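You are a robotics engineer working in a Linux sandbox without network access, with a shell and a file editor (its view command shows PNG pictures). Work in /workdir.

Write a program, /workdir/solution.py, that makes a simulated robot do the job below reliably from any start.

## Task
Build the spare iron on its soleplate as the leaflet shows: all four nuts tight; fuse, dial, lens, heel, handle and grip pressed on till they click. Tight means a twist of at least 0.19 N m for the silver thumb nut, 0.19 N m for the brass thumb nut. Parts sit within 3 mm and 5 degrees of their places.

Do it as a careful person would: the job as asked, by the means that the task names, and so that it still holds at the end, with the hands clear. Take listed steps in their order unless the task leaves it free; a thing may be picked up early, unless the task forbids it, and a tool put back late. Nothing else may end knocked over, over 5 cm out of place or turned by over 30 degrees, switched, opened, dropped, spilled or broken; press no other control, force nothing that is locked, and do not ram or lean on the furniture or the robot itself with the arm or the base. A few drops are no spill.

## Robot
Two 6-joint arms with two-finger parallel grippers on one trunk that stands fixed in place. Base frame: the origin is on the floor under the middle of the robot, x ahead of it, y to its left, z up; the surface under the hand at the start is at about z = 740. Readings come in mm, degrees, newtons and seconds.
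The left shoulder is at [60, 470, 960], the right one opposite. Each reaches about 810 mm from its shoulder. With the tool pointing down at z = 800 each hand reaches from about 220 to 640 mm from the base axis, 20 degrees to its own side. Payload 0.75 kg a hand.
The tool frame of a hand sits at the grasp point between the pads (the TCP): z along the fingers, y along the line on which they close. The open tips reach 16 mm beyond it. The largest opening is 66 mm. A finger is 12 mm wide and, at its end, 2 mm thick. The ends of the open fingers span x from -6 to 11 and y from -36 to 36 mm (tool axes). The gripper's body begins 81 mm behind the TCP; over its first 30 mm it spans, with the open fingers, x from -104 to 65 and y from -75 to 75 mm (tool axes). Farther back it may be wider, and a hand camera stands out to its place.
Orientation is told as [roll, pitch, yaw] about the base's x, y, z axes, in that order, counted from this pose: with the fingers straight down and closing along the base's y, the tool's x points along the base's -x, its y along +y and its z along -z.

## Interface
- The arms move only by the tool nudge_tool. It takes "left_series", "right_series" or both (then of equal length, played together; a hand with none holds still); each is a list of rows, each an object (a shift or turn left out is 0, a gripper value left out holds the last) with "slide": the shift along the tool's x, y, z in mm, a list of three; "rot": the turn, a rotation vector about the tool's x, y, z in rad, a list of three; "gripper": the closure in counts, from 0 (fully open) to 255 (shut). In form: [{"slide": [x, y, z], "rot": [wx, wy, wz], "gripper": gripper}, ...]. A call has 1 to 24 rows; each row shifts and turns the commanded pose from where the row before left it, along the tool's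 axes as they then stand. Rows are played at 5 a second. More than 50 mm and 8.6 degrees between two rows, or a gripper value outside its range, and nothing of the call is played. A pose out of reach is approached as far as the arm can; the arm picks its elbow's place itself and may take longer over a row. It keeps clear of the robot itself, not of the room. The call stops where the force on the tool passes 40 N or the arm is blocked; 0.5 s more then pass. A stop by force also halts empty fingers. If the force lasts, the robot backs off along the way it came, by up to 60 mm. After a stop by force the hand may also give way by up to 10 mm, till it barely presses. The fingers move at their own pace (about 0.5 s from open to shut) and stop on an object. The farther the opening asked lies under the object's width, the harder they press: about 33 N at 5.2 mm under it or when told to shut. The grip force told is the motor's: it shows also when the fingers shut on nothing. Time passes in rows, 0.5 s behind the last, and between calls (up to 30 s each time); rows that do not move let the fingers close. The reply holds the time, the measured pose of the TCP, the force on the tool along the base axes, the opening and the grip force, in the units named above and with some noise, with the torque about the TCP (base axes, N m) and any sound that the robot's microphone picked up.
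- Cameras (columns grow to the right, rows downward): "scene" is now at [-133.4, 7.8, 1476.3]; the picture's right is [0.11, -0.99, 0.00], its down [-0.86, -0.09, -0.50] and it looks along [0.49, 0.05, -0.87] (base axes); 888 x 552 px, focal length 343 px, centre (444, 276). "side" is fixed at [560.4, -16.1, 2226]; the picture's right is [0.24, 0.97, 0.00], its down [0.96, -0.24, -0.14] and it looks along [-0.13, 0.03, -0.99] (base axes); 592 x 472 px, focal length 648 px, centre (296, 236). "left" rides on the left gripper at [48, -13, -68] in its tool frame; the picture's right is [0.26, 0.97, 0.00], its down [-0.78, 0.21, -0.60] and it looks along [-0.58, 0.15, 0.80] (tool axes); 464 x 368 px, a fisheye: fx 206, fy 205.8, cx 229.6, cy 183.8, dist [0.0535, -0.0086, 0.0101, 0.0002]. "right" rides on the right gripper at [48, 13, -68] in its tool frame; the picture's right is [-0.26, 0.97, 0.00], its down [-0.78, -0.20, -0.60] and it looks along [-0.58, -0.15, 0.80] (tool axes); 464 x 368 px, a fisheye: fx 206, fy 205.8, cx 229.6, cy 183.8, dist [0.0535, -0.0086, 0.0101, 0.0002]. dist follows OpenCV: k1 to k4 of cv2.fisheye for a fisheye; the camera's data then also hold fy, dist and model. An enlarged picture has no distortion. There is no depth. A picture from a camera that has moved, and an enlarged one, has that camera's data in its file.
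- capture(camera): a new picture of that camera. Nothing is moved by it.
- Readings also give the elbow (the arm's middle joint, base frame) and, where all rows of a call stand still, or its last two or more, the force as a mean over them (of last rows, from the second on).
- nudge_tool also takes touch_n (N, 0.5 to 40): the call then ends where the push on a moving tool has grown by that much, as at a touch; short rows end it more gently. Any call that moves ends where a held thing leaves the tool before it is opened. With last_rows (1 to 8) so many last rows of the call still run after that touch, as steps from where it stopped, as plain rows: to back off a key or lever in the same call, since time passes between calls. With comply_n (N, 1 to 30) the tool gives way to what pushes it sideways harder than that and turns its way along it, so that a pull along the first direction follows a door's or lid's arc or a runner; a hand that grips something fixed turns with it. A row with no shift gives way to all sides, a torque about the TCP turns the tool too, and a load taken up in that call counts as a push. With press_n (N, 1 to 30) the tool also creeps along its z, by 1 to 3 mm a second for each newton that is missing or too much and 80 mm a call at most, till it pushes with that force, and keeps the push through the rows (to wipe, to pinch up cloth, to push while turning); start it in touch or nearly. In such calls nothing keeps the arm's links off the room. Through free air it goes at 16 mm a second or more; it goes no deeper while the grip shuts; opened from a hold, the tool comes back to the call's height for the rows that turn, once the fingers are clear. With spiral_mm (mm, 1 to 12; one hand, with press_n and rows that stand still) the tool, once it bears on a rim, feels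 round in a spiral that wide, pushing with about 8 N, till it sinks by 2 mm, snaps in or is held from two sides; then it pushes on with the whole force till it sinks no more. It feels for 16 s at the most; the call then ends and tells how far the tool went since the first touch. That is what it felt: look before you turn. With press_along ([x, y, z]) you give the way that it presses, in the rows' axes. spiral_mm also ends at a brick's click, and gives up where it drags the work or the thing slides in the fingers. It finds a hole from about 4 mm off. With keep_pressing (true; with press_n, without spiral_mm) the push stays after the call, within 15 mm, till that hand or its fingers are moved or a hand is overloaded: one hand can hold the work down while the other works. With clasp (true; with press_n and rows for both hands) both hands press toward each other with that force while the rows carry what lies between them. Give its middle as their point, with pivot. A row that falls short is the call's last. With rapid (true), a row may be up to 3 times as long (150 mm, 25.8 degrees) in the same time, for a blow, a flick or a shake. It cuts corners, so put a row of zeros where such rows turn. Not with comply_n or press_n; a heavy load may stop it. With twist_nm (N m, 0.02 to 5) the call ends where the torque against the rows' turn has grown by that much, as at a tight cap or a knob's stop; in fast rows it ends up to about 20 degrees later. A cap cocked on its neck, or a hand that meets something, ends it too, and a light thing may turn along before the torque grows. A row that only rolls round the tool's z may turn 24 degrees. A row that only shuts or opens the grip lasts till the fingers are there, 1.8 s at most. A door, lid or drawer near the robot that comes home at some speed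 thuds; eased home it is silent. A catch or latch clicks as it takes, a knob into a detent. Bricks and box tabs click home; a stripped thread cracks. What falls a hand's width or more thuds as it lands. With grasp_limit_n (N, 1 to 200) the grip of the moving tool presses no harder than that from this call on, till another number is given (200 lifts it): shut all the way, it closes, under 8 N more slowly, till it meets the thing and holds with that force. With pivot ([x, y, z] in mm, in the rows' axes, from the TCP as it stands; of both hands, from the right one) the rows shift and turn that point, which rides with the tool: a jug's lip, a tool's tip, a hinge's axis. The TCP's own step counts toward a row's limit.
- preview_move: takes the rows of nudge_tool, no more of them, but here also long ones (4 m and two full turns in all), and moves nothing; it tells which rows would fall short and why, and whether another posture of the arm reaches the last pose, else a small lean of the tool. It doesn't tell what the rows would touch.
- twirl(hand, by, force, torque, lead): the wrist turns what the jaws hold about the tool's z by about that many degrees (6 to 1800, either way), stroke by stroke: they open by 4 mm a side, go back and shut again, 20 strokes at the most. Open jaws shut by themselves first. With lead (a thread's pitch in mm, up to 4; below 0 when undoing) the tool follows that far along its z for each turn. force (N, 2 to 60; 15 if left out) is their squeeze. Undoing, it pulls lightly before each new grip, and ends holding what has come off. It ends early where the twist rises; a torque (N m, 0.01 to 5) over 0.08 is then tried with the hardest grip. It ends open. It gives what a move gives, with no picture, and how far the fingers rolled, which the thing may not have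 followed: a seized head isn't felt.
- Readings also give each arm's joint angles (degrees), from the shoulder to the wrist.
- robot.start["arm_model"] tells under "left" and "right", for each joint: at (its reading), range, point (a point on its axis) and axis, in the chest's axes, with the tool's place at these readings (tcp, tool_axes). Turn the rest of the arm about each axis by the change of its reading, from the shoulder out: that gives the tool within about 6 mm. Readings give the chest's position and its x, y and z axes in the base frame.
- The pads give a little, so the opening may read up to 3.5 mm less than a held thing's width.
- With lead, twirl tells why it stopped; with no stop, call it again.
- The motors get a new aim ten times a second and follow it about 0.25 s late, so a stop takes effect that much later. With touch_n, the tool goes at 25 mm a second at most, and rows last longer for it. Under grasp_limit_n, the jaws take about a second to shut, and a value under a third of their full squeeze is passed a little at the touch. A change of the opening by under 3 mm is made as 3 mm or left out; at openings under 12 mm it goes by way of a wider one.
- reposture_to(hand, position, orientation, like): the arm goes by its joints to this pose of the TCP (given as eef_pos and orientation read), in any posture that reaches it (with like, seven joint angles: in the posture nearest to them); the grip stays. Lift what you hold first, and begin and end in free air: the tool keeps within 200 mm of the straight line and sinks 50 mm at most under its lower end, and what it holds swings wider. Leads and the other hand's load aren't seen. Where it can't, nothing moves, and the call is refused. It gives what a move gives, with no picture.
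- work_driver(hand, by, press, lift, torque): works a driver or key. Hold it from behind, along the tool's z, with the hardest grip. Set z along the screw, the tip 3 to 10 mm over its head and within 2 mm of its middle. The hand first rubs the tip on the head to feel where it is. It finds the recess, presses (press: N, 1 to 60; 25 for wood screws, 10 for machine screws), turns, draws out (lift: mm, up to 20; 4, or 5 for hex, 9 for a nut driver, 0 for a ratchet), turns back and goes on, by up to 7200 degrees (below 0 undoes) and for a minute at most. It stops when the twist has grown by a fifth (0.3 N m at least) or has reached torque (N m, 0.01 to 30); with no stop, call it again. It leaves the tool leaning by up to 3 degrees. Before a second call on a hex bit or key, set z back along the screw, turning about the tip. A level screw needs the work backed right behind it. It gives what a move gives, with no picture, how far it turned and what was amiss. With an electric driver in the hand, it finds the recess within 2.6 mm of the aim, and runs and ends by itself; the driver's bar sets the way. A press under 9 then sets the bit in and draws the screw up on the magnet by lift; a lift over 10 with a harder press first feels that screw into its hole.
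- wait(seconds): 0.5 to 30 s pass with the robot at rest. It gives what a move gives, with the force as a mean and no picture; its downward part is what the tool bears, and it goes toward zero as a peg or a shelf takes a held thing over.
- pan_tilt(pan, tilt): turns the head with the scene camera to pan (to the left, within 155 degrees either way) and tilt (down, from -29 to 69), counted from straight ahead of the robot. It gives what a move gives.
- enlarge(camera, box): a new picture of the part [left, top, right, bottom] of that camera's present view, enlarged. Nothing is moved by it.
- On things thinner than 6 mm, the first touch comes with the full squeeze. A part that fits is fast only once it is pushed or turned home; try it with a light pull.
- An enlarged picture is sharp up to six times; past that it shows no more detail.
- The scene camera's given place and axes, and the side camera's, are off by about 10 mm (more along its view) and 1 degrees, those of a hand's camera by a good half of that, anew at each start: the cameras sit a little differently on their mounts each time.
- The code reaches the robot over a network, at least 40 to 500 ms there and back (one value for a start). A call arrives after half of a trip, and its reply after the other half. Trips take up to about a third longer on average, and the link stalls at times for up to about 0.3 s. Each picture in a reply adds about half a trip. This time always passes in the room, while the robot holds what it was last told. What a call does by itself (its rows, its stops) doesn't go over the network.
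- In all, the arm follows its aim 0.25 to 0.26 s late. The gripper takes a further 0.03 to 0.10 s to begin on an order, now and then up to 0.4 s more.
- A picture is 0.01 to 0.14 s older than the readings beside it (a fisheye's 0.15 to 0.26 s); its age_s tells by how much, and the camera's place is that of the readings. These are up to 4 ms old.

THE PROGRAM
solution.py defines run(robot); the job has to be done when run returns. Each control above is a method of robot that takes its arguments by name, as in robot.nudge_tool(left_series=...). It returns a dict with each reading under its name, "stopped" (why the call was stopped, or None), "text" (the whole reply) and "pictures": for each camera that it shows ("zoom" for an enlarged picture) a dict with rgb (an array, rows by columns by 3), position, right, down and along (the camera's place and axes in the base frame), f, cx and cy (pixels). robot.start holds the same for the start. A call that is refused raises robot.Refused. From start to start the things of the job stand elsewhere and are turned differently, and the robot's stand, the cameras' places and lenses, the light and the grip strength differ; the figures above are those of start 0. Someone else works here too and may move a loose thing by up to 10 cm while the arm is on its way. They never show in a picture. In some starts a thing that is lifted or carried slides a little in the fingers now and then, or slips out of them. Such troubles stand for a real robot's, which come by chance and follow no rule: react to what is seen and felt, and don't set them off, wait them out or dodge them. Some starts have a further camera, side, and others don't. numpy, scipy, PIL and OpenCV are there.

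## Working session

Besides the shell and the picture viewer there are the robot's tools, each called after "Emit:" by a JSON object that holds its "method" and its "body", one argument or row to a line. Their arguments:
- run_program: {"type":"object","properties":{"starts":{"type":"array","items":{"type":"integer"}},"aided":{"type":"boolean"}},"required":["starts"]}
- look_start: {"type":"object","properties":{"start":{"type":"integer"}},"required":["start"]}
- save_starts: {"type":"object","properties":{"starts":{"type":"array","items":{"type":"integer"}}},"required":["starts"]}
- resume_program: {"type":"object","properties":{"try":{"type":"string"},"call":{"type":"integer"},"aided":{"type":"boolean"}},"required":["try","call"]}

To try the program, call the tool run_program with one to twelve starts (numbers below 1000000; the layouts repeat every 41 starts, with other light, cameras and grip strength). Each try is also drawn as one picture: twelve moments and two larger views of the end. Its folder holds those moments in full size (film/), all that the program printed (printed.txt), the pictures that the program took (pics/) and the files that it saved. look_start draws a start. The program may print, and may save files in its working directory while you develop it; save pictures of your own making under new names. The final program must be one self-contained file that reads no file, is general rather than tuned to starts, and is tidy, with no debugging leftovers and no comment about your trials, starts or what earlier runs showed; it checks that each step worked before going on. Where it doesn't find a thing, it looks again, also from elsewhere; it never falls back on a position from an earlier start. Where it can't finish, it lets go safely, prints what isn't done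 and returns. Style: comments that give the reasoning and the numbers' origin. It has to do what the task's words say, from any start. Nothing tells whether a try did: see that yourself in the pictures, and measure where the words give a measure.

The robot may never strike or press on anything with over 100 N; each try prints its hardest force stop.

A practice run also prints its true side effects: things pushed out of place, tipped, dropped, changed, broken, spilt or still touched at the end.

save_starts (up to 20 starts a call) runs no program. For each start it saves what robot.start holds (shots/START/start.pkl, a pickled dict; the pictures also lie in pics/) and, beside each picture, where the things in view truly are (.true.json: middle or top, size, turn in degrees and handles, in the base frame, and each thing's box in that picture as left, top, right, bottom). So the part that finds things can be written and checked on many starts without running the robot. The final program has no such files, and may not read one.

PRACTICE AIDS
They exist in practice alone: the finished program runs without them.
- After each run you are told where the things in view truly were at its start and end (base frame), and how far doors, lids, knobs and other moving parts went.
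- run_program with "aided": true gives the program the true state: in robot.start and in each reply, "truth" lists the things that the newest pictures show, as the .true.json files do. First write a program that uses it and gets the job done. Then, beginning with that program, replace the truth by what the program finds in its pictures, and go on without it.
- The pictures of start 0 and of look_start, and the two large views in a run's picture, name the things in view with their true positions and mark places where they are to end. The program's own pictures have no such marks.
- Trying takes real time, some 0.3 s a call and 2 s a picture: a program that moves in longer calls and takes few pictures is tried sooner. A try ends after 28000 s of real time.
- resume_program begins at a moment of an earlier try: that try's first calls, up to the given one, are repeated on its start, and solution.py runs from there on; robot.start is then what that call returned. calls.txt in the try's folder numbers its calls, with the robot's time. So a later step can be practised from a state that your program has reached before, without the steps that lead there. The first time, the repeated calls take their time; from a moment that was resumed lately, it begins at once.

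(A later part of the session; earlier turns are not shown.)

```bash
cd /workdir; cat src/40_arm.py
```

```text
# ---------------------------------------------------------------------------------------------------------------------
# The arms. All poses here are true poses in the bench's axes; joint angles are those that the motors read.
# ---------------------------------------------------------------------------------------------------------------------

# Links, from robot.start["arm_model"]: the upper arm is cranked, 300 mm along and 60 mm across.
UPPER_ARM, CRANK, FOREARM, HAND = math.hypot(300, 60), math.atan2(60, 300), 300.0, 199.8
DOWN = np.diag([-1.0, 1.0, -1.0])  # the tool's axes at roll, pitch and yaw 0
# Kept inside the real ranges by the friction band, and away from a straight elbow (11) and a straight wrist (0).
JOINT_RANGE = np.radians([[-120, 120], [-80, 64], [32, 155], [-130, 130], [10, 118], [-171, 171]])
STIFFNESS = np.array([150, 500, 400, 150, 115, 30]) * 1e3  # N mm per radian, from pressing on the table


def spin(axis, angles):
    """Rotation matrices about y (1) or z (2) for an array of angles."""
    R = np.zeros((*np.shape(angles), 3, 3))
    i, j = (axis + 1) % 3, (axis + 2) % 3
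    R[..., axis, axis] = 1
    R[..., i, i] = R[..., j, j] = np.cos(angles)
    R[..., j, i] = np.sin(angles)
    R[..., i, j] = -R[..., j, i]
    return R


def forward(q):
    """The tool's pose from the shoulder, for one set of joint angles or an array of them."""
    q = np.moveaxis(np.asarray(q), -1, 0)
    waist = spin(2, q[0])
    forearm = waist @ spin(1, q[1] + q[2])
    T = np.zeros((*q.shape[1:], 4, 4))
    T[..., :3, :3] = forearm @ spin(2, q[3]) @ spin(1, q[4]) @ spin(2, q[5])
    T[..., :3, 3] = UPPER_ARM * (waist @ spin(1, q[1] + CRANK))[..., 2] + FOREARM * forearm[..., 2] + HAND * T[..., :3, 2]
    T[..., 3, 3] = 1
    return T


def inverse(T):
    """The joint angles (elbow up, wrist bent down) for poses from the shoulder. Beyond reach the elbow is straight."""
    x, y, z = np.moveaxis(T[..., :3, 3] - HAND * T[..., :3, 2], -1, 0)
    bend = np.arccos(np.clip((x * x + y * y + z * z - UPPER_ARM ** 2 - FOREARM ** 2) / (2 * UPPER_ARM * FOREARM), -1, 1))
    waist, elbow = np.arctan2(y, x), bend + CRANK
    shoulder = np.arctan2(np.hypot(x, y), z) - np.arctan2(FOREARM * np.sin(bend), UPPER_ARM + FOREARM * np.cos(bend)) - CRANK
    M = np.swapaxes(spin(2, waist) @ spin(1, shoulder + elbow), -1, -2) @ T[..., :3, :3]
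    return np.stack([waist, shoulder, elbow, np.arctan2(M[..., 1, 2], M[..., 0, 2]),
                     np.arccos(np.clip(M[..., 2, 2], -1, 1)), np.arctan2(M[..., 2, 1], -M[..., 2, 0])], -1)


def joint_room(q):
    """How far (radians) the joint nearest to the end of its range is from it; negative beyond it."""
    return np.minimum(q - JOINT_RANGE[:, 0], JOINT_RANGE[:, 1] - q).min(-1)


def wrist_radius(q):
    return UPPER_ARM * np.sin(q[..., 1] + CRANK) + FOREARM * np.sin(q[..., 1] + q[..., 2])


def eased(length):
    """Fractions of a way that is so many full rows long: it starts within two rows and stops within three."""
    for n in itertools.count(1):
        k = np.arange(n)
        steps = np.minimum(1, np.minimum((k + 1) / 2, (n - k) / 3))
        if steps.sum() >= length:
            return np.cumsum(steps) / steps.sum()


class Trouble(Exception):
    """A step did not go as planned."""


class Missing(Trouble):
    """A part is not where it was thought to be."""


class Arm:
    """One arm with its hand camera.

    The readings are some degrees off the true pose. A Kalman filter learns why from every picture of the bench. Its
    state is the offset of each joint, the part of that which changes with posture, the sag of three joints, and small
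    errors in the places of the shoulder and of the tool.
    """
    OFFSETS, LOCAL, SAG, SHOULDER, TOOL = slice(0, 6), slice(6, 12), slice(12, 15), slice(15, 21), slice(21, 27)
    LOCAL_SPREAD = np.radians([0.08, 0.1, 0.1, 0.2, 0.2, 0.2])

    def __init__(self, robot, side):
        self.robot, self.side = robot, side
        self.way = 1 if side == "left" else -1
        self.shoulder = shift(60, 470 * self.way, 960)
        self.base = shift(0, 0, -TABLE_Z)  # the robot's base in the bench's axes, once the bench is found
        self.state = np.zeros(27)
        self.covariance = np.diag(np.square([*np.radians([1, 1.3, 1.3, 2.3, 2, 2.3]), *self.LOCAL_SPREAD,
                                             *np.radians([0.7, 0.7, 0.7]), 16, 16, 2, *np.radians([0.15, 0.15, 1]),
                                             0.5, 0.5, 0.5, *np.radians([0.3, 0.3, 0.3])]))
        self.read(robot.start)
        self.aim, self.last_seen = self.q.copy(), self.q.copy()
        self.moving = np.ones(6)  # the way each joint was last driven
        self.adrift = False  # whether the robot has changed the commanded pose by itself
        self.sounds = ""
        self.told_mount = self.mount = self.wide = self.bench = None

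    # Where the tool is --------------------------------------------------------------------------------------------

    def read(self, reply):
        told = pose(Rotation.from_euler("xyz", reply[self.side + "_orientation"], degrees=True).as_matrix() @ DOWN,
                    reply[self.side + "_eef_pos"])
        self.q = inverse(inv(self.shoulder) @ told)
        self.width = reply[self.side + "_width"]
        self.force = self.base[:3, :3] @ reply[self.side + "_force"]
        self.torque = self.base[:3, :3] @ reply[self.side + "_torque"]
        self.reply = reply

    def heard(self, word):
        """Whether a sound has been told of since the last time of asking."""
        sounds, self.sounds = self.sounds, ""
        return word in sounds

    def nearness(self, q):
        """How much of the posture's own error, as last seen, still holds at q."""
        return np.exp(-np.linalg.norm((q - self.last_seen) * [1, 1, 1, 0.5, 0.5, 0.3], axis=-1, keepdims=True) / 0.35)

    def joint_errors(self, q, state):
        errors = state[self.OFFSETS] + self.nearness(q) * state[self.LOCAL]
        pitch = q[..., 1] + q[..., 2]
        errors[..., [1, 2, 4]] += state[self.SAG] * np.stack([wrist_radius(q) / 500 - 1, np.sin(pitch) - 1,
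                                                              np.sin(pitch + q[..., 4])], -1)
        return errors

    def tool(self, q=None, state=None):
        q, state = self.q if q is None else q, self.state if state is None else state
        return (from_six(state[self.SHOULDER]) @ self.base @ self.shoulder @ forward(q + self.joint_errors(q, state))
                @ from_six(state[self.TOOL]))

    def joints(self, T):
        """The joint angles that put the tool at T (one pose or an array of them)."""
        true = inverse(inv(from_six(self.state[self.SHOULDER]) @ self.base @ self.shoulder) @ T
                       @ inv(from_six(self.state[self.TOOL])))
        return true - self.joint_errors(true - self.joint_errors(true, self.state), self.state)

    def sensitivity(self, point):
        """How the hand's true pose (shift at a point, turn) changes with each number of the filter's state."""
        back = inv(self.tool())
        moves = [shift(-point) @ self.tool(state=self.state + 1e-5 * e) @ back @ shift(point) for e in np.eye(27)]
        return np.array([six(move) for move in moves]).T / 1e-5

    def uncertainty(self, point):
        """The covariance of the hand's true pose, about a point."""
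        keep = np.ones(27)
        keep[self.LOCAL] = near = self.nearness(self.q)[0]
        self.state, self.last_seen = self.state * keep, self.q.copy()
        self.covariance = self.covariance * np.outer(keep, keep)
        self.covariance[self.LOCAL, self.LOCAL] += np.diag(self.LOCAL_SPREAD ** 2) * max(1 - near ** 2, 0.01)
        J = self.sensitivity(point)
        return J @ self.covariance @ J.T

    def learn(self, found):
        """Takes in a fit of the bench. It seemed displaced by as much as the hand truly is the other way."""
        J = self.sensitivity(self.bench.middle)
        prior = np.linalg.inv(J @ self.covariance @ J.T)
        gain = self.covariance @ J.T @ prior
        self.state = self.state - gain @ found.step
        self.covariance = self.covariance - gain @ (np.linalg.inv(prior) - np.linalg.inv(prior + found.information)) @ gain.T

    # Looking ------------------------------------------------------------------------------------------------------

    def find_mount(self):
        """Finds where the camera truly sits (up to 17 mm from where it is said to) from the open fingers in its pictures.
        Black fingers need a pale background, so the picture from the start is used too."""
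        self.read(self.robot.wait(seconds=0.5))
        views = [View(reply["pictures"][self.side]) for reply in (self.robot.start, self.robot.capture(camera=self.side))]
        self.wide = views[1]
        self.told_mount = views[0].T = views[1].T = inv(self.shoulder @ forward(self.q)) @ self.wide.T
        found = max((locate(views, fingers(self.width), shift(guess), doubt(4, 0.5), tries=1, enough=1, count=500)
                     for guess in itertools.product((-10, 0, 10), repeat=3)), key=lambda candidate: candidate.support)
        self.mount = inv(found.T) @ self.told_mount
        return found.support > 0.4

    def take(self, picture):
        """A view from a picture of this hand's camera, whose told place also gives the newest joint angles."""
        view = View(picture, self.wide.gains)
        self.q = inverse(inv(self.shoulder) @ view.T @ inv(self.told_mount))
        view.q, view.T = self.q, self.tool() @ self.mount
        return view

    def look(self):
        return self.take(self.robot.capture(camera=self.side)["pictures"][self.side])

    def zoom(self, points, margin=10):
        """An enlarged view of points, at 5.5 pixels to the mm at most: finer than that, knurls hide the outlines."""
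        self.wide.T = self.tool() @ self.mount
        p = np.clip(self.wide.project(points), 0, self.wide.size)
        least = self.wide.size[0] * self.wide.f[0] / 5.5 / np.linalg.norm(np.mean(points, 0) - self.wide.T[:3, 3])
        side = float(np.clip(max(np.ptp(p, axis=0).max() + 2 * margin, least), 78, 300))
        low = np.clip((p.min(0) + p.max(0) - side) / 2, 0, self.wide.size - side)
        reply = self.robot.enlarge(camera=self.side, box=[int(b) for b in (*low, *(low + side))])
        return self.take(reply["pictures"]["zoom"])

    def blinds(self):
        """The fingers, as a screen for this hand's pictures."""
        return fingers(self.width), self.tool()

    def sight_bench(self, views, screens, tries=6):
        """Fits the bench to the views and, if they bear it out, corrects the filter and the views' poses by it."""
        covariance = self.uncertainty(self.bench.middle)
        for view in views:
            view.T = self.tool(view.q) @ self.mount
        found = locate(views, self.bench, np.eye(4), covariance, [self.blinds(), *screens], tries, count=500)
        good = found.support > 0.42 and found.count > 60 and found.surprise < 40
        if good:
            self.learn(found)
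            for view in views:
                view.T = self.tool(view.q) @ self.mount
        return good

    # Moving -------------------------------------------------------------------------------------------------------

    @staticmethod
    def lag(q, moving=0):
        """How far the command must lead each joint: gravity's sag, and friction the way the joint is moving.
        Both grow at the shoulder with the arm's reach. Measured by moving each joint to and fro."""
        reach = wrist_radius(q)
        sag = np.radians([0, -0.2 - 0.0025 * reach, -0.35, 0, -0.05, 0])
        return sag + moving * np.radians([0.14, 0.42 + 0.0014 * reach, 0.35, 0.17, 0.25, 0.17])

    def give(self, q, point, force):
        """How far the command must lead the joints for the tool to push at a point with a force."""
        reached = apply(self.tool(q), point)
        J = np.array([apply(self.tool(q + 1e-5 * e), point) - reached for e in np.eye(6)]) / 1e-5
        return J @ force / STIFFNESS

    def play(self, aims, opening=None, **options):
        """Commands the joint angles, a set per row. Returns why the robot stopped, or None."""
        rows, here, longest = [], forward(self.aim), 3 if options.get("rapid") else 1
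        for there in forward(np.array(aims)):
            move = inv(here) @ there
            pieces = math.ceil(max(np.linalg.norm(move[:3, 3]) / 49, np.linalg.norm(vector_of(move)) / rad(8.5), 1e-9) / longest)
            stages = [blend(here, there, k / pieces) for k in range(pieces + 1)]
            for step in (six(inv(a) @ b) for a, b in zip(stages, stages[1:])):
                rows.append({"slide": step[:3].round(4).tolist(), "rot": step[3:].round(7).tolist()})
            here = there
        if opening is not None:
            rows[0]["gripper"] = int(round(255 * (1 - min(opening, OPEN) / OPEN)))
        self.aim = np.array(aims[-1])
        for first in range(0, len(rows), 24):
            self.read(self.robot.nudge_tool(**{self.side + "_series": rows[first:first + 24]}, **options))
            self.sounds += self.reply["text"]
            if self.reply["stopped"]:
                stopped, self.aim = self.reply["stopped"], self.q.copy()
                self.regain_command()
                if "left the tool" in stopped:
                    raise Missing("the part slipped out of the fingers")
                return stopped
        return None

    def place_by_joints(self, aim, **like):
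        """An absolute move, after which the commanded pose is known exactly. The rows only ever shift it."""
        T = self.shoulder @ forward(aim)
        angles = Rotation.from_matrix(T[:3, :3] @ DOWN).as_euler("xyz", degrees=True)
        self.read(self.robot.reposture_to(hand=self.side, position=T[:3, 3].tolist(), orientation=angles.tolist(), **like))
        self.aim, self.adrift = aim, False

    def start_up(self):
        """Parks beside the robot, out of the head camera's view of the bench."""
        self.parked = inverse(inv(self.shoulder) @ pose(DOWN, (230, 520 * self.way, 1050)))
        self.place_by_joints(self.parked)

    def regain_command(self):
        """A stop leaves the commanded pose some mm from the reading. A move to where the tool is sets it anew."""
        try:
            self.place_by_joints(self.q + self.lag(self.q), like=self.reply[self.side + "_joint angles"])
        except self.robot.Refused:
            self.adrift = True

    def follow(self, path, opening=None, push=0, **options):
        """Follows a path of joint angles, leading them by their lag. A new opening is made before the move."""
        if joint_room(np.array(path)).min() < rad(-5):
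            raise Trouble("a move would leave the arm's reach")
        aims, previous = [] if opening is None else [self.aim], self.q
        for q in path:
            self.moving = np.where(abs(q - previous) > rad(0.004), np.sign(q - previous), self.moving)
            aims.append(q + self.lag(q, self.moving) + (self.give(q, TIP, -push * UP) if push else 0))
            previous = q
        return self.play(aims, opening, **options)

    def timed(self, waypoints, speed, pace=7.3):
        """Rows along waypoints in joint space, at a speed in mm a second and a pace in degrees a row."""
        waypoints = np.array(waypoints)
        poses = forward(waypoints)
        turns = Rotation.from_matrix(np.swapaxes(poses[:-1, :3, :3], 1, 2) @ poses[1:, :3, :3]).magnitude()
        lengths = np.maximum(np.linalg.norm(np.diff(poses[:, :3, 3], axis=0), axis=1) / (speed / 5),
                             np.maximum(turns, abs(np.diff(waypoints, axis=0)).max(1) * 0.7) / rad(pace))
        along = np.concatenate([[0], np.cumsum(lengths + 1e-9)])
        return np.column_stack([np.interp(eased(along[-1]) * along[-1], along, joint) for joint in waypoints.T])

    def line(self, T, speed=100, **options):
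        """Goes straight to a pose."""
        here = self.tool()
        return self.follow(self.timed(self.joints(np.array([blend(here, T, t) for t in np.linspace(0, 1, 9)])), speed), **options)

    def rise(self, height, speed=80):
        return self.line(shift(0, 0, height) @ self.tool(), speed)

    def step(self, T, push=0.0, point=TIP):
        """One row toward a pose close by, pushing down at a point of the tool with so many newtons."""
        q = self.joints(T)
        q = q + (self.give(q, point, -push * UP) if push else 0)
        self.moving = np.clip((q - self.q) / rad(0.06), -1, 1)
        return self.play([q + self.lag(q, self.moving)])

    def offset(self, T, point=TIP):
        """How far a point of the tool is from where it would be at pose T."""
        return apply(self.tool(), point) - apply(T, point)

    def settle(self, T, point=TIP, within=0.7, rounds=4):
        """Trims the pose sideways. Each small move lands within about 0.8 mm, so it may take a few."""
        for _ in range(rounds):
            off = self.offset(T, point)
            if np.hypot(*off[:2]) < within and abs(off[2]) < 2.5:
                break
            self.step(T)

    def lower(self, T, point=TIP, end=0.0, stride=3.0, push=0.0, search=()):
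        """Lets the tool down in strides till it is at the height end above pose T, and returns the height reached.

        Friction in the joints drowns the force reading, so a touch shows only as strides that make no headway. The
        tool then pushes, and slides to each of the sideways shifts in search, till it sinks again or all are tried.
        """
        lowest = height = self.offset(T, point)[2]
        stalls, side = 0, np.zeros(2)
        while height > end + 0.8 and stalls < 2 + (len(search) + 1 if push else 0):
            if stalls < 2:
                stopped = self.step(shift(*side, max(lowest - stride, end) - 1.5 * stalls) @ T)
            else:
                side = side if stalls == 2 else search[stalls - 3]
                stopped = self.step(shift(*side, min(height, lowest + 1) - 1) @ T, push, point)
            height = self.offset(T, point)[2]
            if stopped:
                break
            stalls = 0 if height < lowest - (0.6 if stalls < 2 else 1.5) else stalls + 1
            lowest = min(lowest, height) if stalls < 3 else lowest
        return height

    def relax(self):
        """Commands the pose that the tool has, so that it neither pushes nor creeps."""
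        self.play([self.q + self.lag(self.q)])

    def grip(self, opening, **options):
        """Opens or shuts the fingers with the arm relaxed."""
        return self.play([self.q + self.lag(self.q)] * 2, opening, **options)


def pointing(at, heading, lean, roll=0.0):
    """A tool pose whose fingertips are at a point, leaning toward a heading. At roll 0 the camera is underneath."""
    return shift(at) @ rot_z(heading) @ rot_y(-lean) @ pose(DOWN) @ rot_z(roll) @ shift(-TIP)


# ---------------------------------------------------------------------------------------------------------------------
# The head camera
# ---------------------------------------------------------------------------------------------------------------------

def top_view(view, xs, ys, z):
    """The colours that a view shows on a level grid (rows along y), and where it shows any."""
    X, Y = np.meshgrid(xs, ys)
    p = view.project(np.dstack([X, Y, np.full_like(X, z)]))
    return view.colours(p), view.inside(p, 1)


class Head:
    def __init__(self, robot):
        self.robot = robot
        self.wide = self.base = None

    def find_bench(self):
        """Finds the bench, and so the robot's base in the bench's axes. Other head angles are tried if need be."""
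        for pan, tilt in ((0, 50), (0, 42), (12, 52), (-12, 52), (0, 60)):
            self.robot.pan_tilt(pan=pan, tilt=tilt)
            view = self.wide = View(self.robot.capture(camera="scene")["pictures"]["scene"])
            guess = self.rough_bench(view)
            found = locate([view], BENCH, guess, doubt(12, (1, 1, 2.5)), tries=6, enough=0.6, count=600)
            if found.support > 0.4 and found.count > 300:
                # The table is level and its height known; the rest of the fit's pose is the camera's error.
                level = shift(*found.T[:2, 3], TABLE_Z) @ rot_z(math.atan2(found.T[1, 0], found.T[0, 0]))
                view.T, self.base = inv(found.T) @ view.T, inv(level)
                return
        raise Trouble("the jig and its boards are not in sight")

    @staticmethod
    def rough_bench(view, cell=6):
        """Slides and turns the pattern of two wooden boards with the slate jig between them over the table."""
        xs, ys = np.arange(-300, 1300, cell, float), np.arange(-900, 900, cell, float)
        colours, seen = top_view(view, xs, ys, TABLE_Z + BOARD_TOP)
        picture = ((likeness(colours, np.array(WOOD)) - likeness(colours, np.array(SLATE))) * seen).astype(np.float32)
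        half = 85
        X, Y = np.meshgrid(*[np.arange(-half, half + 1) * cell] * 2)
        best = (-np.inf,)
        for yaw in np.radians(np.arange(-180, 180, 3)):
            x, y = X * math.cos(yaw) + Y * math.sin(yaw), Y * math.cos(yaw) - X * math.sin(yaw)
            beyond = np.maximum(abs(abs(x) - 305) - 150, abs(y + 20) - 165)  # distance outside the nearer board
            pattern = (beyond < 0) * 1.0 - (beyond > 0) * (beyond < 30) - (abs(x) < 128) * (abs(y) < 80) * 1.5
            scores = cv2.matchTemplate(picture, pattern.astype(np.float32), cv2.TM_CCORR)
            row, column = np.unravel_index(scores.argmax(), scores.shape)
            best = max(best, (scores[row, column], xs[column + half], ys[row + half], yaw))
        return shift(best[1], best[2], TABLE_Z) @ rot_z(best[3])

    def enlarge(self, middle, width):
        """An enlarged view, so many pixels of the wide one across, about one of its pixels."""
        size = np.minimum(self.wide.size * width / self.wide.size[0], self.wide.size)
        low = np.clip(middle - size / 2, 0, self.wide.size - size)
        reply = self.robot.enlarge(camera="scene", box=[int(b) for b in (*low, *(low + size))])
        view = View(reply["pictures"]["zoom"], self.wide.gains)
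        view.T = self.wide.T
        return view

    def zoom(self, points, margin=8):
        p = self.wide.project(points)
        extent = (np.ptp(p, axis=0) + 2 * margin) / self.wide.size
        return self.enlarge((p.min(0) + p.max(0)) / 2, self.wide.size[0] * max(*extent, 1 / 6))
```

```bash
cd /workdir; cat src/50_room.py src/55_grasps.py
```

```text
# ---------------------------------------------------------------------------------------------------------------------
# Keeping clear of things
# ---------------------------------------------------------------------------------------------------------------------

def near_and_far(shape):
    """A finger's points: close-set near its tip, sparse behind."""
    near, far = shape.cloud(2.0), shape.cloud(7.0)
    return near[near[:, 2] > -10], far[far[:, 2] <= -10]


FINGER_POINTS = [near_and_far(shape) for shape in FINGERS]
# The rail, the camera, the housing opposite it, the motor and the wrist, from the task's figures and from pictures.
BODY_POINTS = np.vstack([shape.cloud(14.0) for shape in (
    box(-19, 19, -75, 75, -99, -72), box(35, 66, -28, 28, -92, -58), box(-104, -45, -23, 23, -135, -83),
    box(-45, 35, -30, 30, -140, -95), box(-38, 38, -35, 35, -235, -140))])


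class Room:
    """A map of how high things stand on the table, in cells of 1 mm."""
    LOW, SIZE = np.array([-720, -330]), np.array([1440, 820])

    def __init__(self, items, ground=None):
        if ground is None:
            self.heights = np.full(self.SIZE, -1, np.float32)  # no place to put things, beyond the table's edges
            (left, right), (front, back) = self.cells(np.reshape(TABLE, (2, 2)).T)
            self.heights[left:right, front:back] = 0
        else:
            self.heights = ground.heights.copy()
        for shape, T in items:
            points = apply(T, shape.cloud(1.5 if shape.radius < 150 else 4.0))
            cells = np.array(self.cells(points))
            low, high = cells.min(1), cells.max(1) + 1
            layer = np.full(high - low + 8, -1, np.float32)
            np.maximum.at(layer, tuple(cells - low[:, None] + 4), points[:, 2])
            layer = cv2.morphologyEx(layer, cv2.MORPH_CLOSE, np.ones((3, 3) if shape.radius < 150 else (7, 7), np.uint8))
            area = self.heights[low[0]:high[0], low[1]:high[1]]
            np.maximum(area, layer[4:-4, 4:-4], out=area)
        self.grown, self.shrunk = {}, {}

    def cells(self, points):
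        return tuple(np.clip(np.rint(points[..., k] - self.LOW[k]).astype(np.intp), 0, self.SIZE[k] - 1) for k in (0, 1))

    def top(self, points, margin):
        """The greatest height within so many mm of each point."""
        if margin not in self.grown:
            form = cv2.MORPH_ELLIPSE if margin < 7 else cv2.MORPH_RECT
            self.grown[margin] = cv2.dilate(self.heights, cv2.getStructuringElement(form, (2 * margin + 1,) * 2))
        return self.grown[margin][self.cells(points)]

    def bottom(self, points, margin):
        """The least height within so many mm of each point."""
        if margin not in self.shrunk:
            self.shrunk[margin] = cv2.erode(self.heights, np.ones((2 * margin + 1,) * 2, np.uint8))
        return self.shrunk[margin][self.cells(points)]

    def is_flat(self, points, margin):
        return self.top(points, margin).max() - self.bottom(points, margin).min() < 0.5

    def gap(self, poses, points, margin):
        """For each pose, how far the lowest of the points stays above whatever is within the margin of it."""
        W = np.swapaxes(poses[..., :3, :3].astype(np.float32) @ points.T.astype(np.float32), -1, -2) + poses[..., None, :3, 3]
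        return (W[..., 2] - self.top(W, margin)).min(-1)

    def hand_gap(self, poses, width, margin=2):
        """The same for the hand. Parts behind the fingertips are less well known and get more room."""
        gaps = [self.gap(poses, BODY_POINTS, max(margin, 8)) - 5]
        for (near, far), way in zip(FINGER_POINTS, (1, -1)):
            out = np.array([0, way * width / 2, 0])
            gaps += [self.gap(poses, near + out, margin), self.gap(poses, far + out, max(margin, 3)) - 2]
        return np.min(gaps, 0)


def raised(arm, q, level):
    """The joint angles with the fingertips lifted to a level by the shoulder, an arc that is always within reach."""
    q = q.copy()
    for _ in range(3):
        rise = max(level - apply(arm.tool(q), TIP)[2], 0) / max(wrist_radius(q), 250)
        q[[1, 4]] += -rise, rise * math.cos(q[3])
        q = np.clip(q, *JOINT_RANGE.T)
    return q


def travel(arm, goal, room, load=None, opening=None, speed=230):
    """Goes by the joints to the goal's angles, as low as is safe. load holds a carried thing's points (tool's axes)."""
    best = (-np.inf,)
    for level in (0, 80, 110, 140, 180, 230, 290):
        waypoints = [arm.q, raised(arm, arm.q, level), raised(arm, goal, level), goal]
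        poses = arm.tool(arm.timed(waypoints, 60))
        gaps = room.hand_gap(poses, arm.width if opening is None else opening, 8)
        if load is not None:
            gaps = np.minimum(gaps, room.gap(poses, load, 8))
        # Near its ends the way may come as close to things as the ends themselves do.
        tips = poses[:, :3, 3]
        wanted = np.minimum.reduce([gaps[end] + 0.4 * np.linalg.norm(tips - tips[end], axis=1) for end in (0, -1)]).clip(max=25)
        spare = (gaps - wanted).min()
        if spare > best[0] + 1:
            best = spare, waypoints
        if spare > -1:
            break
    stopped = arm.follow(arm.timed(best[1], speed), opening)
    if stopped:
        raise Trouble(f"the arm was stopped on its way ({stopped})")
    if arm.adrift or abs(arm.q - goal).max() > rad(1.8):
        arm.regain_command()
        arm.follow(arm.timed([arm.q, goal], 60))


def stances(arm, point, distance, leans=(0, 15, 30, 42), above=rad(12)):
    """Tool poses from which the camera sees a point at a distance, just past the fingertips, and their joint angles."""
    sight = apply(arm.mount @ rot_x(above), (0, 0, distance))
    poses = np.array([pointing((0, 0, 0), rad(heading), rad(lean), rad(roll)) for lean in leans
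                      for heading in range(0, 360, 15) for roll in ((0, 90, 180, 270) if lean else (0,))])
    poses[:, :3, 3] = point - poses[:, :3, :3] @ sight
    q = arm.joints(poses)
    within = joint_room(q) > 0
    return poses[within], q[within]


# ---------------------------------------------------------------------------------------------------------------------
# How parts are held, and by which arm. The jig lies at the limit of the arms' reach, so the hands have to lean, and
# a part that no single hold takes from where it lies to where it belongs is set down and taken anew on the way.
# ---------------------------------------------------------------------------------------------------------------------

HOVER = 45.0  # how far above a part the hand looks at it
PLAY = 8.0  # the fingers pass a part at least this much wider than it


class Grasp:
    """A tool pose in a part's axes, the part's width there, a cost, and how much higher it may be taken if need be."""

    def __init__(self, T, width, cost, slack):
        self.T, self.width, self.cost, self.slack = T, width, cost, slack


def pinches(at, width, floor, heading=0, cost=0.0, slack=3.0, depth=4.0, leans=(0, 10, 20, 27, 34, 41, 48)):
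    """Grasps about a point that lean either way along a heading (degrees) and close across it. The fingertips go past
    the point by depth, or till their lower corner (5 mm from their middle) is at the floor."""
    grasps = []
    for lean in sorted({way * rad(lean) for lean in leans for way in (1, -1)}):
        past = min(depth, (at[2] - floor - 5 * abs(math.sin(lean))) / math.cos(lean))
        grasps += [Grasp(pointing(at, rad(heading), lean, roll) @ shift(0, 0, past), width, cost, slack) for roll in (0, math.pi)]
    return grasps


def plate_pinches(floor, slack):
    """A plate's sides are parallel behind its middle (x = -10), and taper ahead of it."""
    return [grasp for x, width, cost in ((-12, 55.8, 0), (-28, 56.5, 0.3), (-45, 56.4, 1.2), (3, 54, 0.8))
            for grasp in pinches((x, 0, 3), width, floor, cost=cost, slack=slack, depth=7)]


def wall_pinches():
    """The skirt is too wide for the hand, and is taken by its wall: at either side, or at the rear."""
    sides = [grasp for x, y, slope, cost in ((-20, 48.3, -3.5, 0), (-50, 49.1, 0.5, 0.3), (10, 44.3, -12, 0.3), (-75, 48, 4, 1))
             for way in (1, -1) for grasp in pinches((x, way * y, 17), 5.2, 9, way * slope, cost, depth=8)]
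    return sides + pinches((-98.2, 0, 17), 5.2, 9, 90, 1.5, depth=8)


class Kind:
    """A kind of part. Its twins are the turns that leave it the same, its doubles those that leave its outline much
    the same, and its rests are the ways it can lie."""

    def __init__(self, name, grasps, turns=1, either_end=False, rests=(), doubles=()):
        self.name, self.shape, self.grasps, self.round = name, SHAPES[name], grasps, turns > 2
        self.spots = SPOTS.get(name, ())
        self.doubles = [turn(np.radians(double), self.shape.middle) for double in doubles]
        ends = [np.eye(4)] + [turn((0, math.pi, 0), self.shape.middle)] * either_end
        self.twins = np.array([rot_z(2 * math.pi * k / turns) @ end for k in range(turns) for end in ends])
        self.rests = [shift(0, 0, -apply(R, self.shape.points)[:, 2].min()) @ R for R in (np.eye(4), *rests)]


def on_side(axis, degrees=90):
    return turn(rad(degrees) * np.eye(3)[axis])


# A fallen heel leans on its lug, 57 degrees from upright, or lies on its back; it can't stand.
HEEL_GRASPS = (pinches((-1, 0, 5), 36, 1.2, leans=(0, 8, 16, 24, 32, 40, 48))
               + pinches((-23.3, 0, 38), 6.6, 25, 90, 1.5, depth=8)
               + pinches((-23.3, 0, 26), 49.7, 0, 0, 2.5, depth=5, leans=range(0, 110, 12)))
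KINDS = {kind.name: kind for kind in (
    # The thin plates lie on rails, which lets the fingertips reach below them.
    Kind("element", plate_pinches(-2.5, 3.4)),
    Kind("insulator", plate_pinches(-2.5, 3.4)),
    Kind("pressure plate", plate_pinches(1.0, 3.0)),
    Kind("silver nut", pinches((0, 0, 5.5), 24.7, 1.5), 24, True, [on_side(1)]),
    Kind("terminal block", pinches((0, 0, 7), 48, 2, cost=0.2) + pinches((0, 0, 9), 18, 6, 90, 0.4, 2.0), 2,
         rests=[on_side(1), on_side(0)]),
    # The thermostat's lowest 5.6 mm go into its pocket.
    Kind("thermostat", pinches((0, 0, 11.5), 31.8, 7, slack=2.0) + pinches((0, 0, 11.5), 25.6, 7, 90, slack=2.0), 2,
         rests=[on_side(1), on_side(0)]),
    Kind("spacer", pinches((0, 0, 8.5), 16, 3, depth=2.5), 24, True, [on_side(1)]),
    Kind("fuse", pinches((0, 0, 7), 23.7, 2, depth=2) + pinches((0, 0, 7), 13.7, 2, 90, depth=2), 2,
         rests=[on_side(1), on_side(0), on_side(1, 180)], doubles=[(0, angle, 0) for angle in (0, 90, 180, 270)]),
    Kind("skirt", wall_pinches()),
    Kind("hood", [grasp for x, width, cost in ((-22, 51.3, 0), (-45, 52, 0.6), (-5, 50.2, 0.4))
                  for grasp in pinches((x, 0, 22), width, 15, cost=cost, depth=6)]),
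    Kind("brass nut", pinches((0, 0, 5.5), 24.7, 1.5), 24, True, [on_side(1)]),
    Kind("heel", HEEL_GRASPS, rests=[on_side(1, 56.9), on_side(1, -90)]),
    Kind("lens", pinches((0, 0, 5.5), 14, 1.2, slack=2.0, depth=1.5), 24, rests=[on_side(1), on_side(1, 180)],
         doubles=[(0, 0, 0), (0, 180, 0)]),
    Kind("dial", [grasp for heading in range(0, 180, 15) for grasp in pinches((0, 0, 6), 39.4, 1.5, heading)],
         doubles=[(0, 0, angle) for angle in range(0, 360, 4)]),
    Kind("handle", [grasp for x, width, cost in ((-12, 31.3, 0), (-27, 31, 0.3)) for grasp in pinches(
        (x, 0, 46.4), width, 38, cost=cost, depth=7)]),
    Kind("grip", [grasp for x, width, cost in ((-23, 31, 0), (-45, 33.5, 0.8), (0, 32.3, 0.8)) for grasp in pinches(
        (x, 0, 4), width, -1.0, cost=cost, slack=2.0, depth=6)]))}
del KINDS["heel"].rests[0]


def strain(arm, poses, above, reserve=2.5):
    """A cost for holding the tool at poses, and a height above them: for leaning, and for joints near their limits.
    Plans keep some degrees in reserve, for the part that does not sit in the hand just as planned."""
    room = np.minimum(joint_room(arm.joints(poses)), joint_room(arm.joints(shift(0, 0, above) @ poses)))
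    lean = np.arccos(np.clip(-poses[..., 2, 2], -1, 1))
    cost = 0.6 * (lean / rad(45)) ** 2 + 1.5 * np.maximum(1 - room / rad(15), 0) ** 2
    return np.where((room > rad(reserve - 1)) & (lean < rad(64 - reserve)), cost, np.inf)


def needed_rise(room, poses, width):
    """How much higher than the poses the hand has to stay, with its fingers opened round a part of that width."""
    return np.maximum(0.5 - room.hand_gap(poses, min(width + PLAY, OPEN)), 0)


class Station:
    """A pose at which a part is taken or left, with the cost of doing so for each arm, grasp and twin."""

    def __init__(self, kind, T, arms, above, drop=None):
        self.kind, self.T, self.drop, self.checked = kind, T, drop, False
        self.poses = (T @ kind.twins)[None] @ np.array([grasp.T for grasp in kind.grasps])[:, None]
        self.costs = np.full((len(arms), *self.poses.shape[:2]), np.inf)
        upright = -self.poses[..., 2, 2] > 0.45
        for costs, arm in zip(self.costs, arms):
            costs[upright] = strain(arm, self.poses[upright], above)

    def check(self, room):
        """Rules out what collides. A part may be taken higher by its grasp's slack, and let go of higher by drop."""
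        self.checked, itself = True, Room([(self.kind.shape, self.T)])
        for index, grasp in enumerate(self.kind.grasps):
            tried = np.isfinite(self.costs[:, index]).any(0)
            if tried.any():
                rises = needed_rise(room, self.poses[index, tried], grasp.width)
                good = rises <= (grasp.slack if self.drop is None else self.drop)
                good &= itself.hand_gap(self.poses[index, tried], min(grasp.width + PLAY, OPEN), 0) > -3
                self.costs[:, index, tried] += np.where(good, 0.15 * rises, np.inf)
        return self


# Places to set a part down, in zones: before the jig, where both arms reach, and on either board.
ZONES = ([[(x + dx, y) for y in (-160, -185, -130) for dx in (0, -25, 25)] for x in (0, -75, 75)]
         + [[(way * x, y) for x in xs for y in (-110, -60, -10, -140, 40)] for way in (1, -1) for xs in ((230, 270), (340, 390, 520))])


def resting_places(kind, room):
    """Poses on free, flat ground: for each rest, heading and zone the first that is."""
    for rest in kind.rests:
        spread = kind.round and abs(rest[2, 2]) > 0.99
        for heading in np.radians([0] if spread else range(0, 360 // (2 if len(kind.twins) == 2 and rest[2, 2] > 0.99 else 1), 20)):
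            lying = rot_z(heading) @ rest
            footprint = apply(lying, kind.shape.cloud(6.0)) - apply(lying, kind.shape.middle)
            for zone in ZONES:
                for x, y in zone:
                    points = footprint + (x, y, 0)
                    level = room.top(points, 12).max()
                    if level < 9 and room.bottom(points, 12).min() > level - 0.5:
                        yield shift(*((x, y) - apply(lying, kind.shape.middle)[:2]), level) @ lying
                        break


class Route:
    """The first leg of a part's way: the arm, its grasp, the tool's pose to take it, and the part's next pose."""

    def __init__(self, cost, arm, grasp, start, target):
        twin = start.costs[arm, grasp].argmin()
        self.cost, self.arm, self.grasp, self.target = cost, arm, start.kind.grasps[grasp], target
        self.twin = start.kind.twins[twin]


def plan(part, home, arms, room, above, drop):
    """The cheapest way for a part to its home, over up to three stops. None if there is none."""
    kind = part.kind
    start, goal = Station(kind, part.T, arms, HOVER).check(room), Station(kind, home, arms, above, drop).check(room)
    holding = np.array([grasp.cost for grasp in kind.grasps])
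    first, last = start.costs.min(2) + holding + part.tried, goal.costs.min(2)
    stop_cost = 3.0  # every regrasp takes time and can fail

    def best(onward):
        return np.unravel_index((first + onward).argmin(), first.shape)

    if not np.isfinite(first).any() or not np.isfinite(last).any():
        return None
    if (first + last).min() < first.min() + last.min() + stop_cost:
        return Route((first + last).min(), *best(last), start, None)
    stops = [Station(kind, S, arms, HOVER) for S in resting_places(kind, room)]
    costs = np.array([stop.costs.min(2) for stop in stops]).reshape(-1, *first.shape)
    while True:
        # onward[arm, grasp] is the cost of the rest of the way while holding the part so; via is the next stop.
        onward, via, takes = last, np.full(first.shape, -1), None
        for _ in range(3 if stops else 0):
            taking = (costs + holding + onward).reshape(len(stops), -1)
            takes, through = taking.argmin(1), costs + taking.min(1)[:, None, None] + stop_cost
            via, onward = np.where(through.min(0) < onward, through.argmin(0), via), np.minimum(onward, through.min(0))
        if not np.isfinite((first + onward).min()):
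            return None
        hold, way = best(onward), []
        while via[hold] >= 0 and len(way) < 4:
            way.append(via[hold])
            hold = np.unravel_index(takes[way[-1]], first.shape)
        # Collisions take long to check, so only stops that would be used are checked.
        unchecked = [k for k in way if not stops[k].checked]
        if not unchecked:
            return Route((first + onward).min(), *best(onward), start, stops[way[0]].T if way else None)
        for k in unchecked:
            costs[k] = stops[k].check(room).costs.min(2)
```

```bash
cd /workdir; cat src/60_survey.py
```

```text
# ---------------------------------------------------------------------------------------------------------------------
# Finding the parts
# ---------------------------------------------------------------------------------------------------------------------

def plan_view(views, low, high, scale=1.7):
    """Joins views taken from one place into a picture that looks straight down, at scale pixels to a mm of table."""
    eye = views[0].T[:3, 3]
    xs, ys = np.arange(low[0], high[0], 1 / scale), np.arange(high[1], low[1], -1 / scale)
    rgb, seen = np.zeros((len(ys), len(xs), 3), np.uint8), np.zeros((len(ys), len(xs)), bool)
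    for top in range(0, len(ys), 100):
        X, Y = np.meshgrid(xs, ys[top:top + 100])
        # The views differ only in what they crop and enlarge. They fade out toward their borders, hiding the seams.
        P = apply(inv(views[0].T), np.dstack([X, Y, 0 * X]))
        total, weights = 0, 1e-6
        for view in views:
            p = view.pixels(P).astype(np.float32)
            fade = np.clip(np.minimum(p, view.size - 1 - p).min(2, keepdims=True) / 40, 0, 1)
            total, weights = total + fade * cv2.remap(view.rgb, p, None, cv2.INTER_CUBIC), weights + fade
        rgb[top:top + 100], seen[top:top + 100] = np.rint(total / weights), weights[..., 0] > 0.1
    joined = View({"rgb": rgb, "position": eye, "right": (1, 0, 0), "down": (0, -1, 0), "along": (0, 0, -1), "f": scale * eye[2],
                   "cx": (eye[0] - xs[0]) * scale + 0.5, "cy": (ys[0] - eye[1]) * scale + 0.5}, views[0].gains)
    joined.seen = seen
    return joined


def spot_evidence(views, kind, T, screens):
    """Adds up how much darker than their surroundings a part's spots are. Each that is not counts against."""
    evidence = 0.0
    for view, (spot, radius) in itertools.product(views, kind.spots):
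        S = T @ spot
        if S[:3, 2] @ unit(view.T[:3, 3] - S[:3, 3]) > 0.2 and not screened(view, apply(inv(view.T), [S[:3, 3]]), screens)[0]:
            inner, outer = (view.colours(view.project(apply(S, ring(circle(r, n=12), 0)))[None])[0]
                            for r in (0.55 * radius, 1.3 * radius + 1))
            inner, outer = np.percentile(inner, 25, axis=0), np.median(outer, 0)  # light may fall into one side of a hole
            evidence += np.clip(((outer - inner) / (outer + 15)).max(), 0, 0.4) / 0.2 - 1
    return evidence


def tell_apart(views, kind, found, screens, loyalty=0.0):
    """Chooses by the part's spots between a fitted pose and its doubles. Where no spot shows, loyalty speaks for the
    pose as it was, and after that most parts stand upright."""
    fits = []
    for double in sorted(kind.doubles, key=lambda D: -spot_evidence(views, kind, found.T @ D, screens))[:4]:
        other = fit(views, kind.shape, found.T @ double, doubt(1.5, 3), screens, (4, 3))
        other.evidence = spot_evidence(views, kind, other.T, screens)
        liking = 0.5 * (other.T[2, 2] > 0.7) + loyalty * np.allclose(double, np.eye(4))
        fits.append((0.3 * other.merit + other.evidence + liking, other))
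    return max(fits, key=lambda pair: pair[0])[1] if fits else found


class Part:
    """A part at pose T, as seen from a place. Near an edge of the ground it may be tilted, and higher or lower along
    the line of sight."""

    def __init__(self, kind, T, ground, eye):
        self.kind, self.name, self.shape, self.T = kind, kind.name, kind.shape, T
        self.doubt = doubt((2.5, 2.5, 0.7), (2, 2, 6))
        if not ground.is_flat(self.points(), 8):
            sight = np.append(4 * unit(eye - self.middle()), np.zeros(3))
            self.doubt = doubt((2.5, 2.5, 1), 7) + np.outer(sight, sight)
        self.fitted = False  # whether it is on its guides
        self.studied = False  # whether it is known on which side its holes are
        self.tried = np.zeros((2, len(kind.grasps)))  # how often each arm has tried each grasp, where the part lies now

    def points(self):
        return apply(self.T, self.shape.points)

    def middle(self):
        return apply(self.T, self.shape.middle)


class Trial:
    """Fits parts to a view without knowing how they lie."""
    SURE, LIKELY = 0.55, 0.36  # shares of a part's edges; chance fits reach about 0.3

    def __init__(self, view, scene, screens):
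        self.view, self.scene, self.screens = view, scene, list(screens)

    def seated(self, shape, T):
        """Slides a pose along the line of sight to the lowest place at which the part does not sink into the ground."""
        points, ground = apply(T, shape.cloud(shape.radius // 12 + 2)), self.scene.ground
        ray = apply(T, shape.middle) - self.view.T[:3, 3]
        rise = -points[:, 2].min()
        for _ in range(24):
            moved = points + ray * rise / ray[2]
            sunk = (ground.bottom(moved, 2) - moved[:, 2]).max()
            if sunk < 0.3:
                break
            rise += min(sunk, 4)
        return shift(ray * rise / ray[2]) @ T

    def poses_at(self, kind, at, tilt):
        """Poses worth trying at a point: each way to lie at each heading, or upright and tilted to eight sides."""
        shape = kind.shape
        leans = [turn(rad(angle) * np.array([math.cos(a), math.sin(a), 0])) for a in np.arange(8) * math.pi / 4
                 for angle in ((14,) if shape.radius > 25 else (20, 38))] if tilt else [np.eye(4)]
        for rest in kind.rests[:1] if tilt else kind.rests:
            spun = (kind.round or len(kind.doubles) > 4) and abs(rest[2, 2]) > 0.99
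            stride = (10 if shape.radius > 40 else 15) * (2 if tilt else 1)
            for heading, lean in itertools.product([0] if spun else range(0, 360, stride), leans):
                yield self.seated(shape, shift(at) @ lean @ rot_z(rad(heading)) @ pose(rest[:3, :3]) @ shift(-shape.middle))
        post = self.scene.boards[1] @ shift(HEEL_POST)
        if kind.name == "heel" and angle_between(post[:3, 3] - self.view.T[:3, 3], at - self.view.T[:3, 3]) < 60 / self.distance(at):
            yield from (post @ rot_z(rad(heading)) for heading in range(0, 360, 10))

    def distance(self, at):
        return np.linalg.norm(at - self.view.T[:3, 3])

    def best_of(self, shape, poses):
        """Slides each pose's outline over the view, and fits the eight that lie best."""
        view, tried = self.view, []
        for T in poses:
            edges, middle = Edges(view, shape, T, self.screens[:1], 140), apply(T, shape.middle)
            per_mm = view.f[0] / (middle - view.T[:3, 3]).dot(view.T[:3, 2])
            large = shape.radius * per_mm > 60
            if len(edges) > 15:
                for score, slid in edges.best_shifts((0.6 * shape.radius + 6) * per_mm, *((3.0, 2) if large else (1.5, 1)), keep=2):
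                    tried.append((score, large, shift(view.on_level(view.project(middle) + slid, middle[2]) - middle) @ T))
        fits = [fit([view], shape, T, doubt((4, 4, 1), 8), self.screens, (9, 5, 3) if large else (4, 3))
                for _, large, T in sorted(tried, key=lambda entry: -entry[0])[:8]]
        for found in fits:
            found.merit += 0.4 * (found.T[2, 2] > 0.7)  # most parts stand upright
        return max(fits, key=lambda candidate: candidate.merit, default=Fit(np.eye(4)))

    def try_at(self, kind, at, thorough=False):
        """The best fit of a kind of part near a point. A small part on uneven ground is also tried tilted."""
        view, shape = self.view, kind.shape
        best = self.best_of(shape, self.poses_at(kind, at, False))
        uneven = not self.scene.ground.is_flat(apply(best.T, shape.points), 3)
        if uneven and (thorough or best.support > self.LIKELY and shape.radius < 25):
            best = max(best, self.best_of(shape, self.poses_at(kind, at, True)), key=lambda candidate: candidate.merit)
        if best.support > self.LIKELY and shape.radius > 40:  # it may have locked onto the wrong edge of a thin wall
            found = locate([view], shape, self.seated(shape, best.T), doubt((2, 2, 1), 2), self.screens, 3, 0.8)
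            best = max(best, found, key=lambda candidate: candidate.support)
        return tell_apart([view], kind, best, self.screens) if best.support > self.LIKELY else best


class Search(Trial):
    """Looks for parts in a plan view: their outlines are tried where their paint stands out from the ground."""
    SHRINK = 2

    def __init__(self, view, scene, blinds=()):
        super().__init__(view, scene, [*blinds, *scene.screens()])
        self.per_mm = view.f[0] / view.T[2, 3] / self.SHRINK
        self.colours = np.ascontiguousarray(view.smooth[::self.SHRINK, ::self.SHRINK])
        top, jig, wood, self.taken = np.zeros((4, *self.colours.shape[:2]), np.float32)
        self.cover(top, box(*TABLE, -1, 0), np.eye(4), 1, 0)
        top = cv2.erode(top * view.seen[::self.SHRINK, ::self.SHRINK], np.ones((7, 7)))
        self.cover(jig, JIG + SOLE, np.eye(4), 1)
        for shape, T in zip(BOARDS + RACKS, scene.boards * 2):
            self.cover(wood, shape, T, 1, 0)
        for shape, T in [(LEAFLET, scene.leaflet), *((part.shape, part.T) for part in scene.parts), *blinds]:
            self.cover(self.taken, shape, T, 1, 8 if shape is LEAFLET else 2)
        # The edges of the furniture and of known parts must not speak for another part.
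        view.novel = cv2.erode(view.seen.astype(np.float32), np.ones((9, 9)))
        view.novel *= cv2.resize(1 - 0.8 * cv2.erode(self.taken, np.ones((5, 5))), view.size.tolist())
        for shape, T in (*zip(BOARDS + RACKS + PEGS, scene.boards * 3), (JIG + SOLE, np.eye(4)), (box(*TABLE, -25, 0), np.eye(4))):
            for p in Edges(view, shape, T, count=3000).p:
                cv2.circle(view.novel, np.rint(p).astype(int), 3, 0.3, -1)
        # On a board, whatever is not wood stands out. On the bare table it takes a tint, a lighter grey, or sharp
        # edges that run in several directions, unlike those of a shadow.
        grey, tint = self.colours.mean(2), np.linalg.norm(chroma(self.colours), axis=2)
        bare = top * (1 - jig) * (1 - wood) * (1 - self.taken) * (tint < 0.06) + 1e-4
        size = (int(45 * self.per_mm),) * 2
        lighter = grey * cv2.blur(bare, size) / cv2.blur((grey + 1) * bare, size) - 1
        self.odd = np.maximum.reduce([tint / 0.05 - 1, lighter / 0.08 - 1, self.corners(grey)]).clip(0, 1)
        self.odd = np.where(wood > 0, 1 - self.like(WOOD, 0.5), self.odd) * top * (1 - 0.6 * jig) * (1 - self.taken)

    def corners(self, grey):
        """From 0 to 0.7, how strongly edges that stand out from the picture's grain run in several directions."""
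        detail = np.log(grey + 20) - np.log(cv2.GaussianBlur(grey, (0, 0), 1.5) + 20)
        gx, gy = (cv2.Sobel(detail, cv2.CV_32F, dx, 1 - dx, scale=0.125) for dx in (1, 0))
        power = gx * gx + gy * gy + 1e-12
        grain = cv2.medianBlur((np.sqrt(power) * 5000).clip(0, 255).astype(np.uint8), 51) / np.float32(5000)
        strength = (np.sqrt(power) / (0.003 + 2.5 * grain) - 1).clip(0, 1)
        strength *= (self.view.novel[::self.SHRINK, ::self.SHRINK] == 1) * (1 - self.taken)
        whole, c, s = (cv2.GaussianBlur(strength * a, (0, 0), 5 * self.per_mm)
                       for a in (1, (gx * gx - gy * gy) / power, 2 * gx * gy / power))
        return np.minimum(4 * (whole - np.hypot(c, s)), 0.7)

    def like(self, paint, strict):
        return likeness(self.colours, (np.array(paint) * (1, 1, strict, 1, 1)).astype(np.float32))

    def cover(self, image, shape, T, value, grow=2):
        """Fills a shape's silhouette, and so many pixels round it, in one of the shrunk images."""
        corners = np.rint(self.view.project(apply(T, shape.triangles)) / self.SHRINK).clip(-3e4, 3e4).astype(np.int32)
        for triangle in corners:
            cv2.fillConvexPoly(image, triangle, value)
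        cv2.polylines(image, list(corners), True, value, 2 * grow + 1)

    def leads(self, kind, count):
        """Points at which a part of this kind may lie, the likeliest first."""
        paint = kind.shape.paints[0]
        like = self.like(paint, 0.4 if paint[2] < 0.2 else 0.7) * self.odd
        radius = kind.shape.radius * self.per_mm
        score = cv2.GaussianBlur(like, (0, 0), 0.4 * radius) - 0.5 * cv2.blur(like, (int(4 * radius),) * 2)
        for _ in range(count):
            y, x = np.unravel_index(score.argmax(), score.shape)
            if score[y, x] < 0.03:
                return
            yield self.view.on_level(np.array([x, y], float) * self.SHRINK, 15)
            cv2.circle(score, (int(x), int(y)), int(min(radius + 9 * self.per_mm, 40 * self.per_mm)), -1, -1)

    def filling(self, kind, T):
        """How much of a part's silhouette stands out from the ground, and is not taken by another part."""
        x, y = np.rint(self.view.project(apply(T, kind.shape.cloud(4.0))) / self.SHRINK).astype(int).T
        return self.odd[y.clip(0, len(self.odd) - 1), x.clip(0, self.odd.shape[1] - 1)].mean()

    def accept(self, kind, found):
        part = Part(kind, self.seated(kind.shape, found.T), self.scene.ground, self.view.T[:3, 3])
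        part.found = found; part.fill = self.filling(kind, found.T)  # DEV
        self.scene.parts.append(part)
        self.screens.append((part.shape, part.T))
        self.cover(self.odd, part.shape, part.T, 0)

    def find(self, kinds):
        """Looks for a part of each of the kinds, and returns the kinds of those that it did not find.

        Plain cases are settled first, in the order given. That leaves fewer leads for the rest, which are then tried
        tilted too, and of those the best fits win.
        """
        left, fits = list(kinds), []
        for thorough in (False, True):
            for kind in dict.fromkeys(left):
                for at in self.leads(kind, 4 + left.count(kind)):
                    found = self.try_at(kind, at, thorough)
                    if found.support > self.SURE and self.filling(kind, found.T) > 0.3:
                        self.accept(kind, found)
                        left.remove(kind)
                        if kind not in left:
                            break
                    elif found.support > self.LIKELY and not self.scene.refuted(kind, found.T):
                        fits.append((kind, found))
        for kind, found in sorted(fits, key=lambda pair: -pair[1].support * min(self.filling(pair[0], pair[1].T), 0.5)):
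            if kind in left and self.filling(kind, found.T) > 0.15:
                self.accept(kind, found)
                left.remove(kind)
        return left


class Scene:
    """What stands where on the table."""
    WHOLE = np.array([-610, -240]), np.array([610, 390])

    def __init__(self, head, kinds):
        self.head, self.parts, self.forgotten = head, [], []
        head.find_bench()
        view = self.overview(*self.WHOLE)
        # The boards are loose, and may have been pushed askew. The camera's pose is fitted to all, then each to it.
        self.boards, self.bench = [np.eye(4), np.eye(4)], BENCH
        for _ in range(2):
            found = fit([view], self.bench, np.eye(4), doubt(4, 0.4), count=1500)
            view.T, head.wide.T = inv(found.T) @ view.T, inv(found.T) @ head.wide.T
            self.boards = [locate([view], shape, T, doubt((4, 4, 0.01), (0.001, 0.001, 1.5)), tries=4, enough=0.6).T
                           for shape, T in zip(BOARDS, self.boards)]
            self.bench = sum((shape.moved(T) for shape, T in zip(BOARDS, self.boards)), JIG + SOLE)
        leaflets = [shift(0, 182, 0) @ rot_z(rad(heading)) for heading in range(-9, 10, 3)]
        for stray in ((30, 12, 0.1), (2, 2, 0.1)):  # its printed frame, 8 mm inside its edge, can be taken for that edge
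            self.leaflet = max((locate([head.wide, view], LEAFLET, T, doubt(stray, (0.1, 0.1, 2)), tries=1, enough=0.6)
                                for T in leaflets), key=lambda candidate: candidate.support).T
            leaflets = [self.leaflet @ shift(x, y, 0) for x in (-8, 0, 8) for y in (-5, 0, 5)]
        self.ground = Room([(JIG + SOLE, np.eye(4)), *zip(BOARDS + RACKS, self.boards * 2)])
        self.fixed = Room([(TRAYS, np.eye(4)), (LEAFLET, self.leaflet), *zip(PEGS, self.boards)], self.ground)
        self.unseen = Search(view, self).find(kinds)

    def overview(self, low, high):
        """A plan view of a part of the table, from enlarged tiles of the head camera's picture."""
        wide, width = self.head.wide, 160  # 5.5 times enlarged
        grid = np.dstack(np.meshgrid(*np.linspace(low, high, 40).T, [0])).reshape(-1, 3)
        p = np.clip(wide.project(grid), 0, wide.size)
        tile = wide.size * width / wide.size[0]
        tiles = []
        for y in spread_over(p[:, 1], tile[1]):
            row = p[abs(p[:, 1] - y) < tile[1] / 2 + 3]
            tiles += [self.head.enlarge(np.array([x, y]), width) for x in spread_over(row[:, 0], tile[0])]
        return plan_view(tiles, low, high)

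    def forget(self, part):
        self.parts.remove(part)
        self.forgotten.append(part)

    def refuted(self, kind, T):
        """Whether such a part has already been sought there in vain."""
        return any(part.kind is kind and np.linalg.norm(part.middle() - apply(T, kind.shape.middle)) < 6 for part in self.forgotten)

    def room(self, without=None):
        return Room([(part.shape, part.T) for part in self.parts if part is not without], self.fixed)

    def screens(self, without=None):
        return [(part.shape, part.T) for part in self.parts if part is not without] + list(zip(RACKS, self.boards))


def spread_over(values, width, overlap=6):
    """The middles of as few overlapping stretches of that width as cover the values."""
    low, high = values.min(), values.max()
    count = math.ceil((high - low - overlap) / (width - overlap))
    return np.linspace(low + width / 2, high - width / 2, count) if count > 1 else [(low + high) / 2]
```

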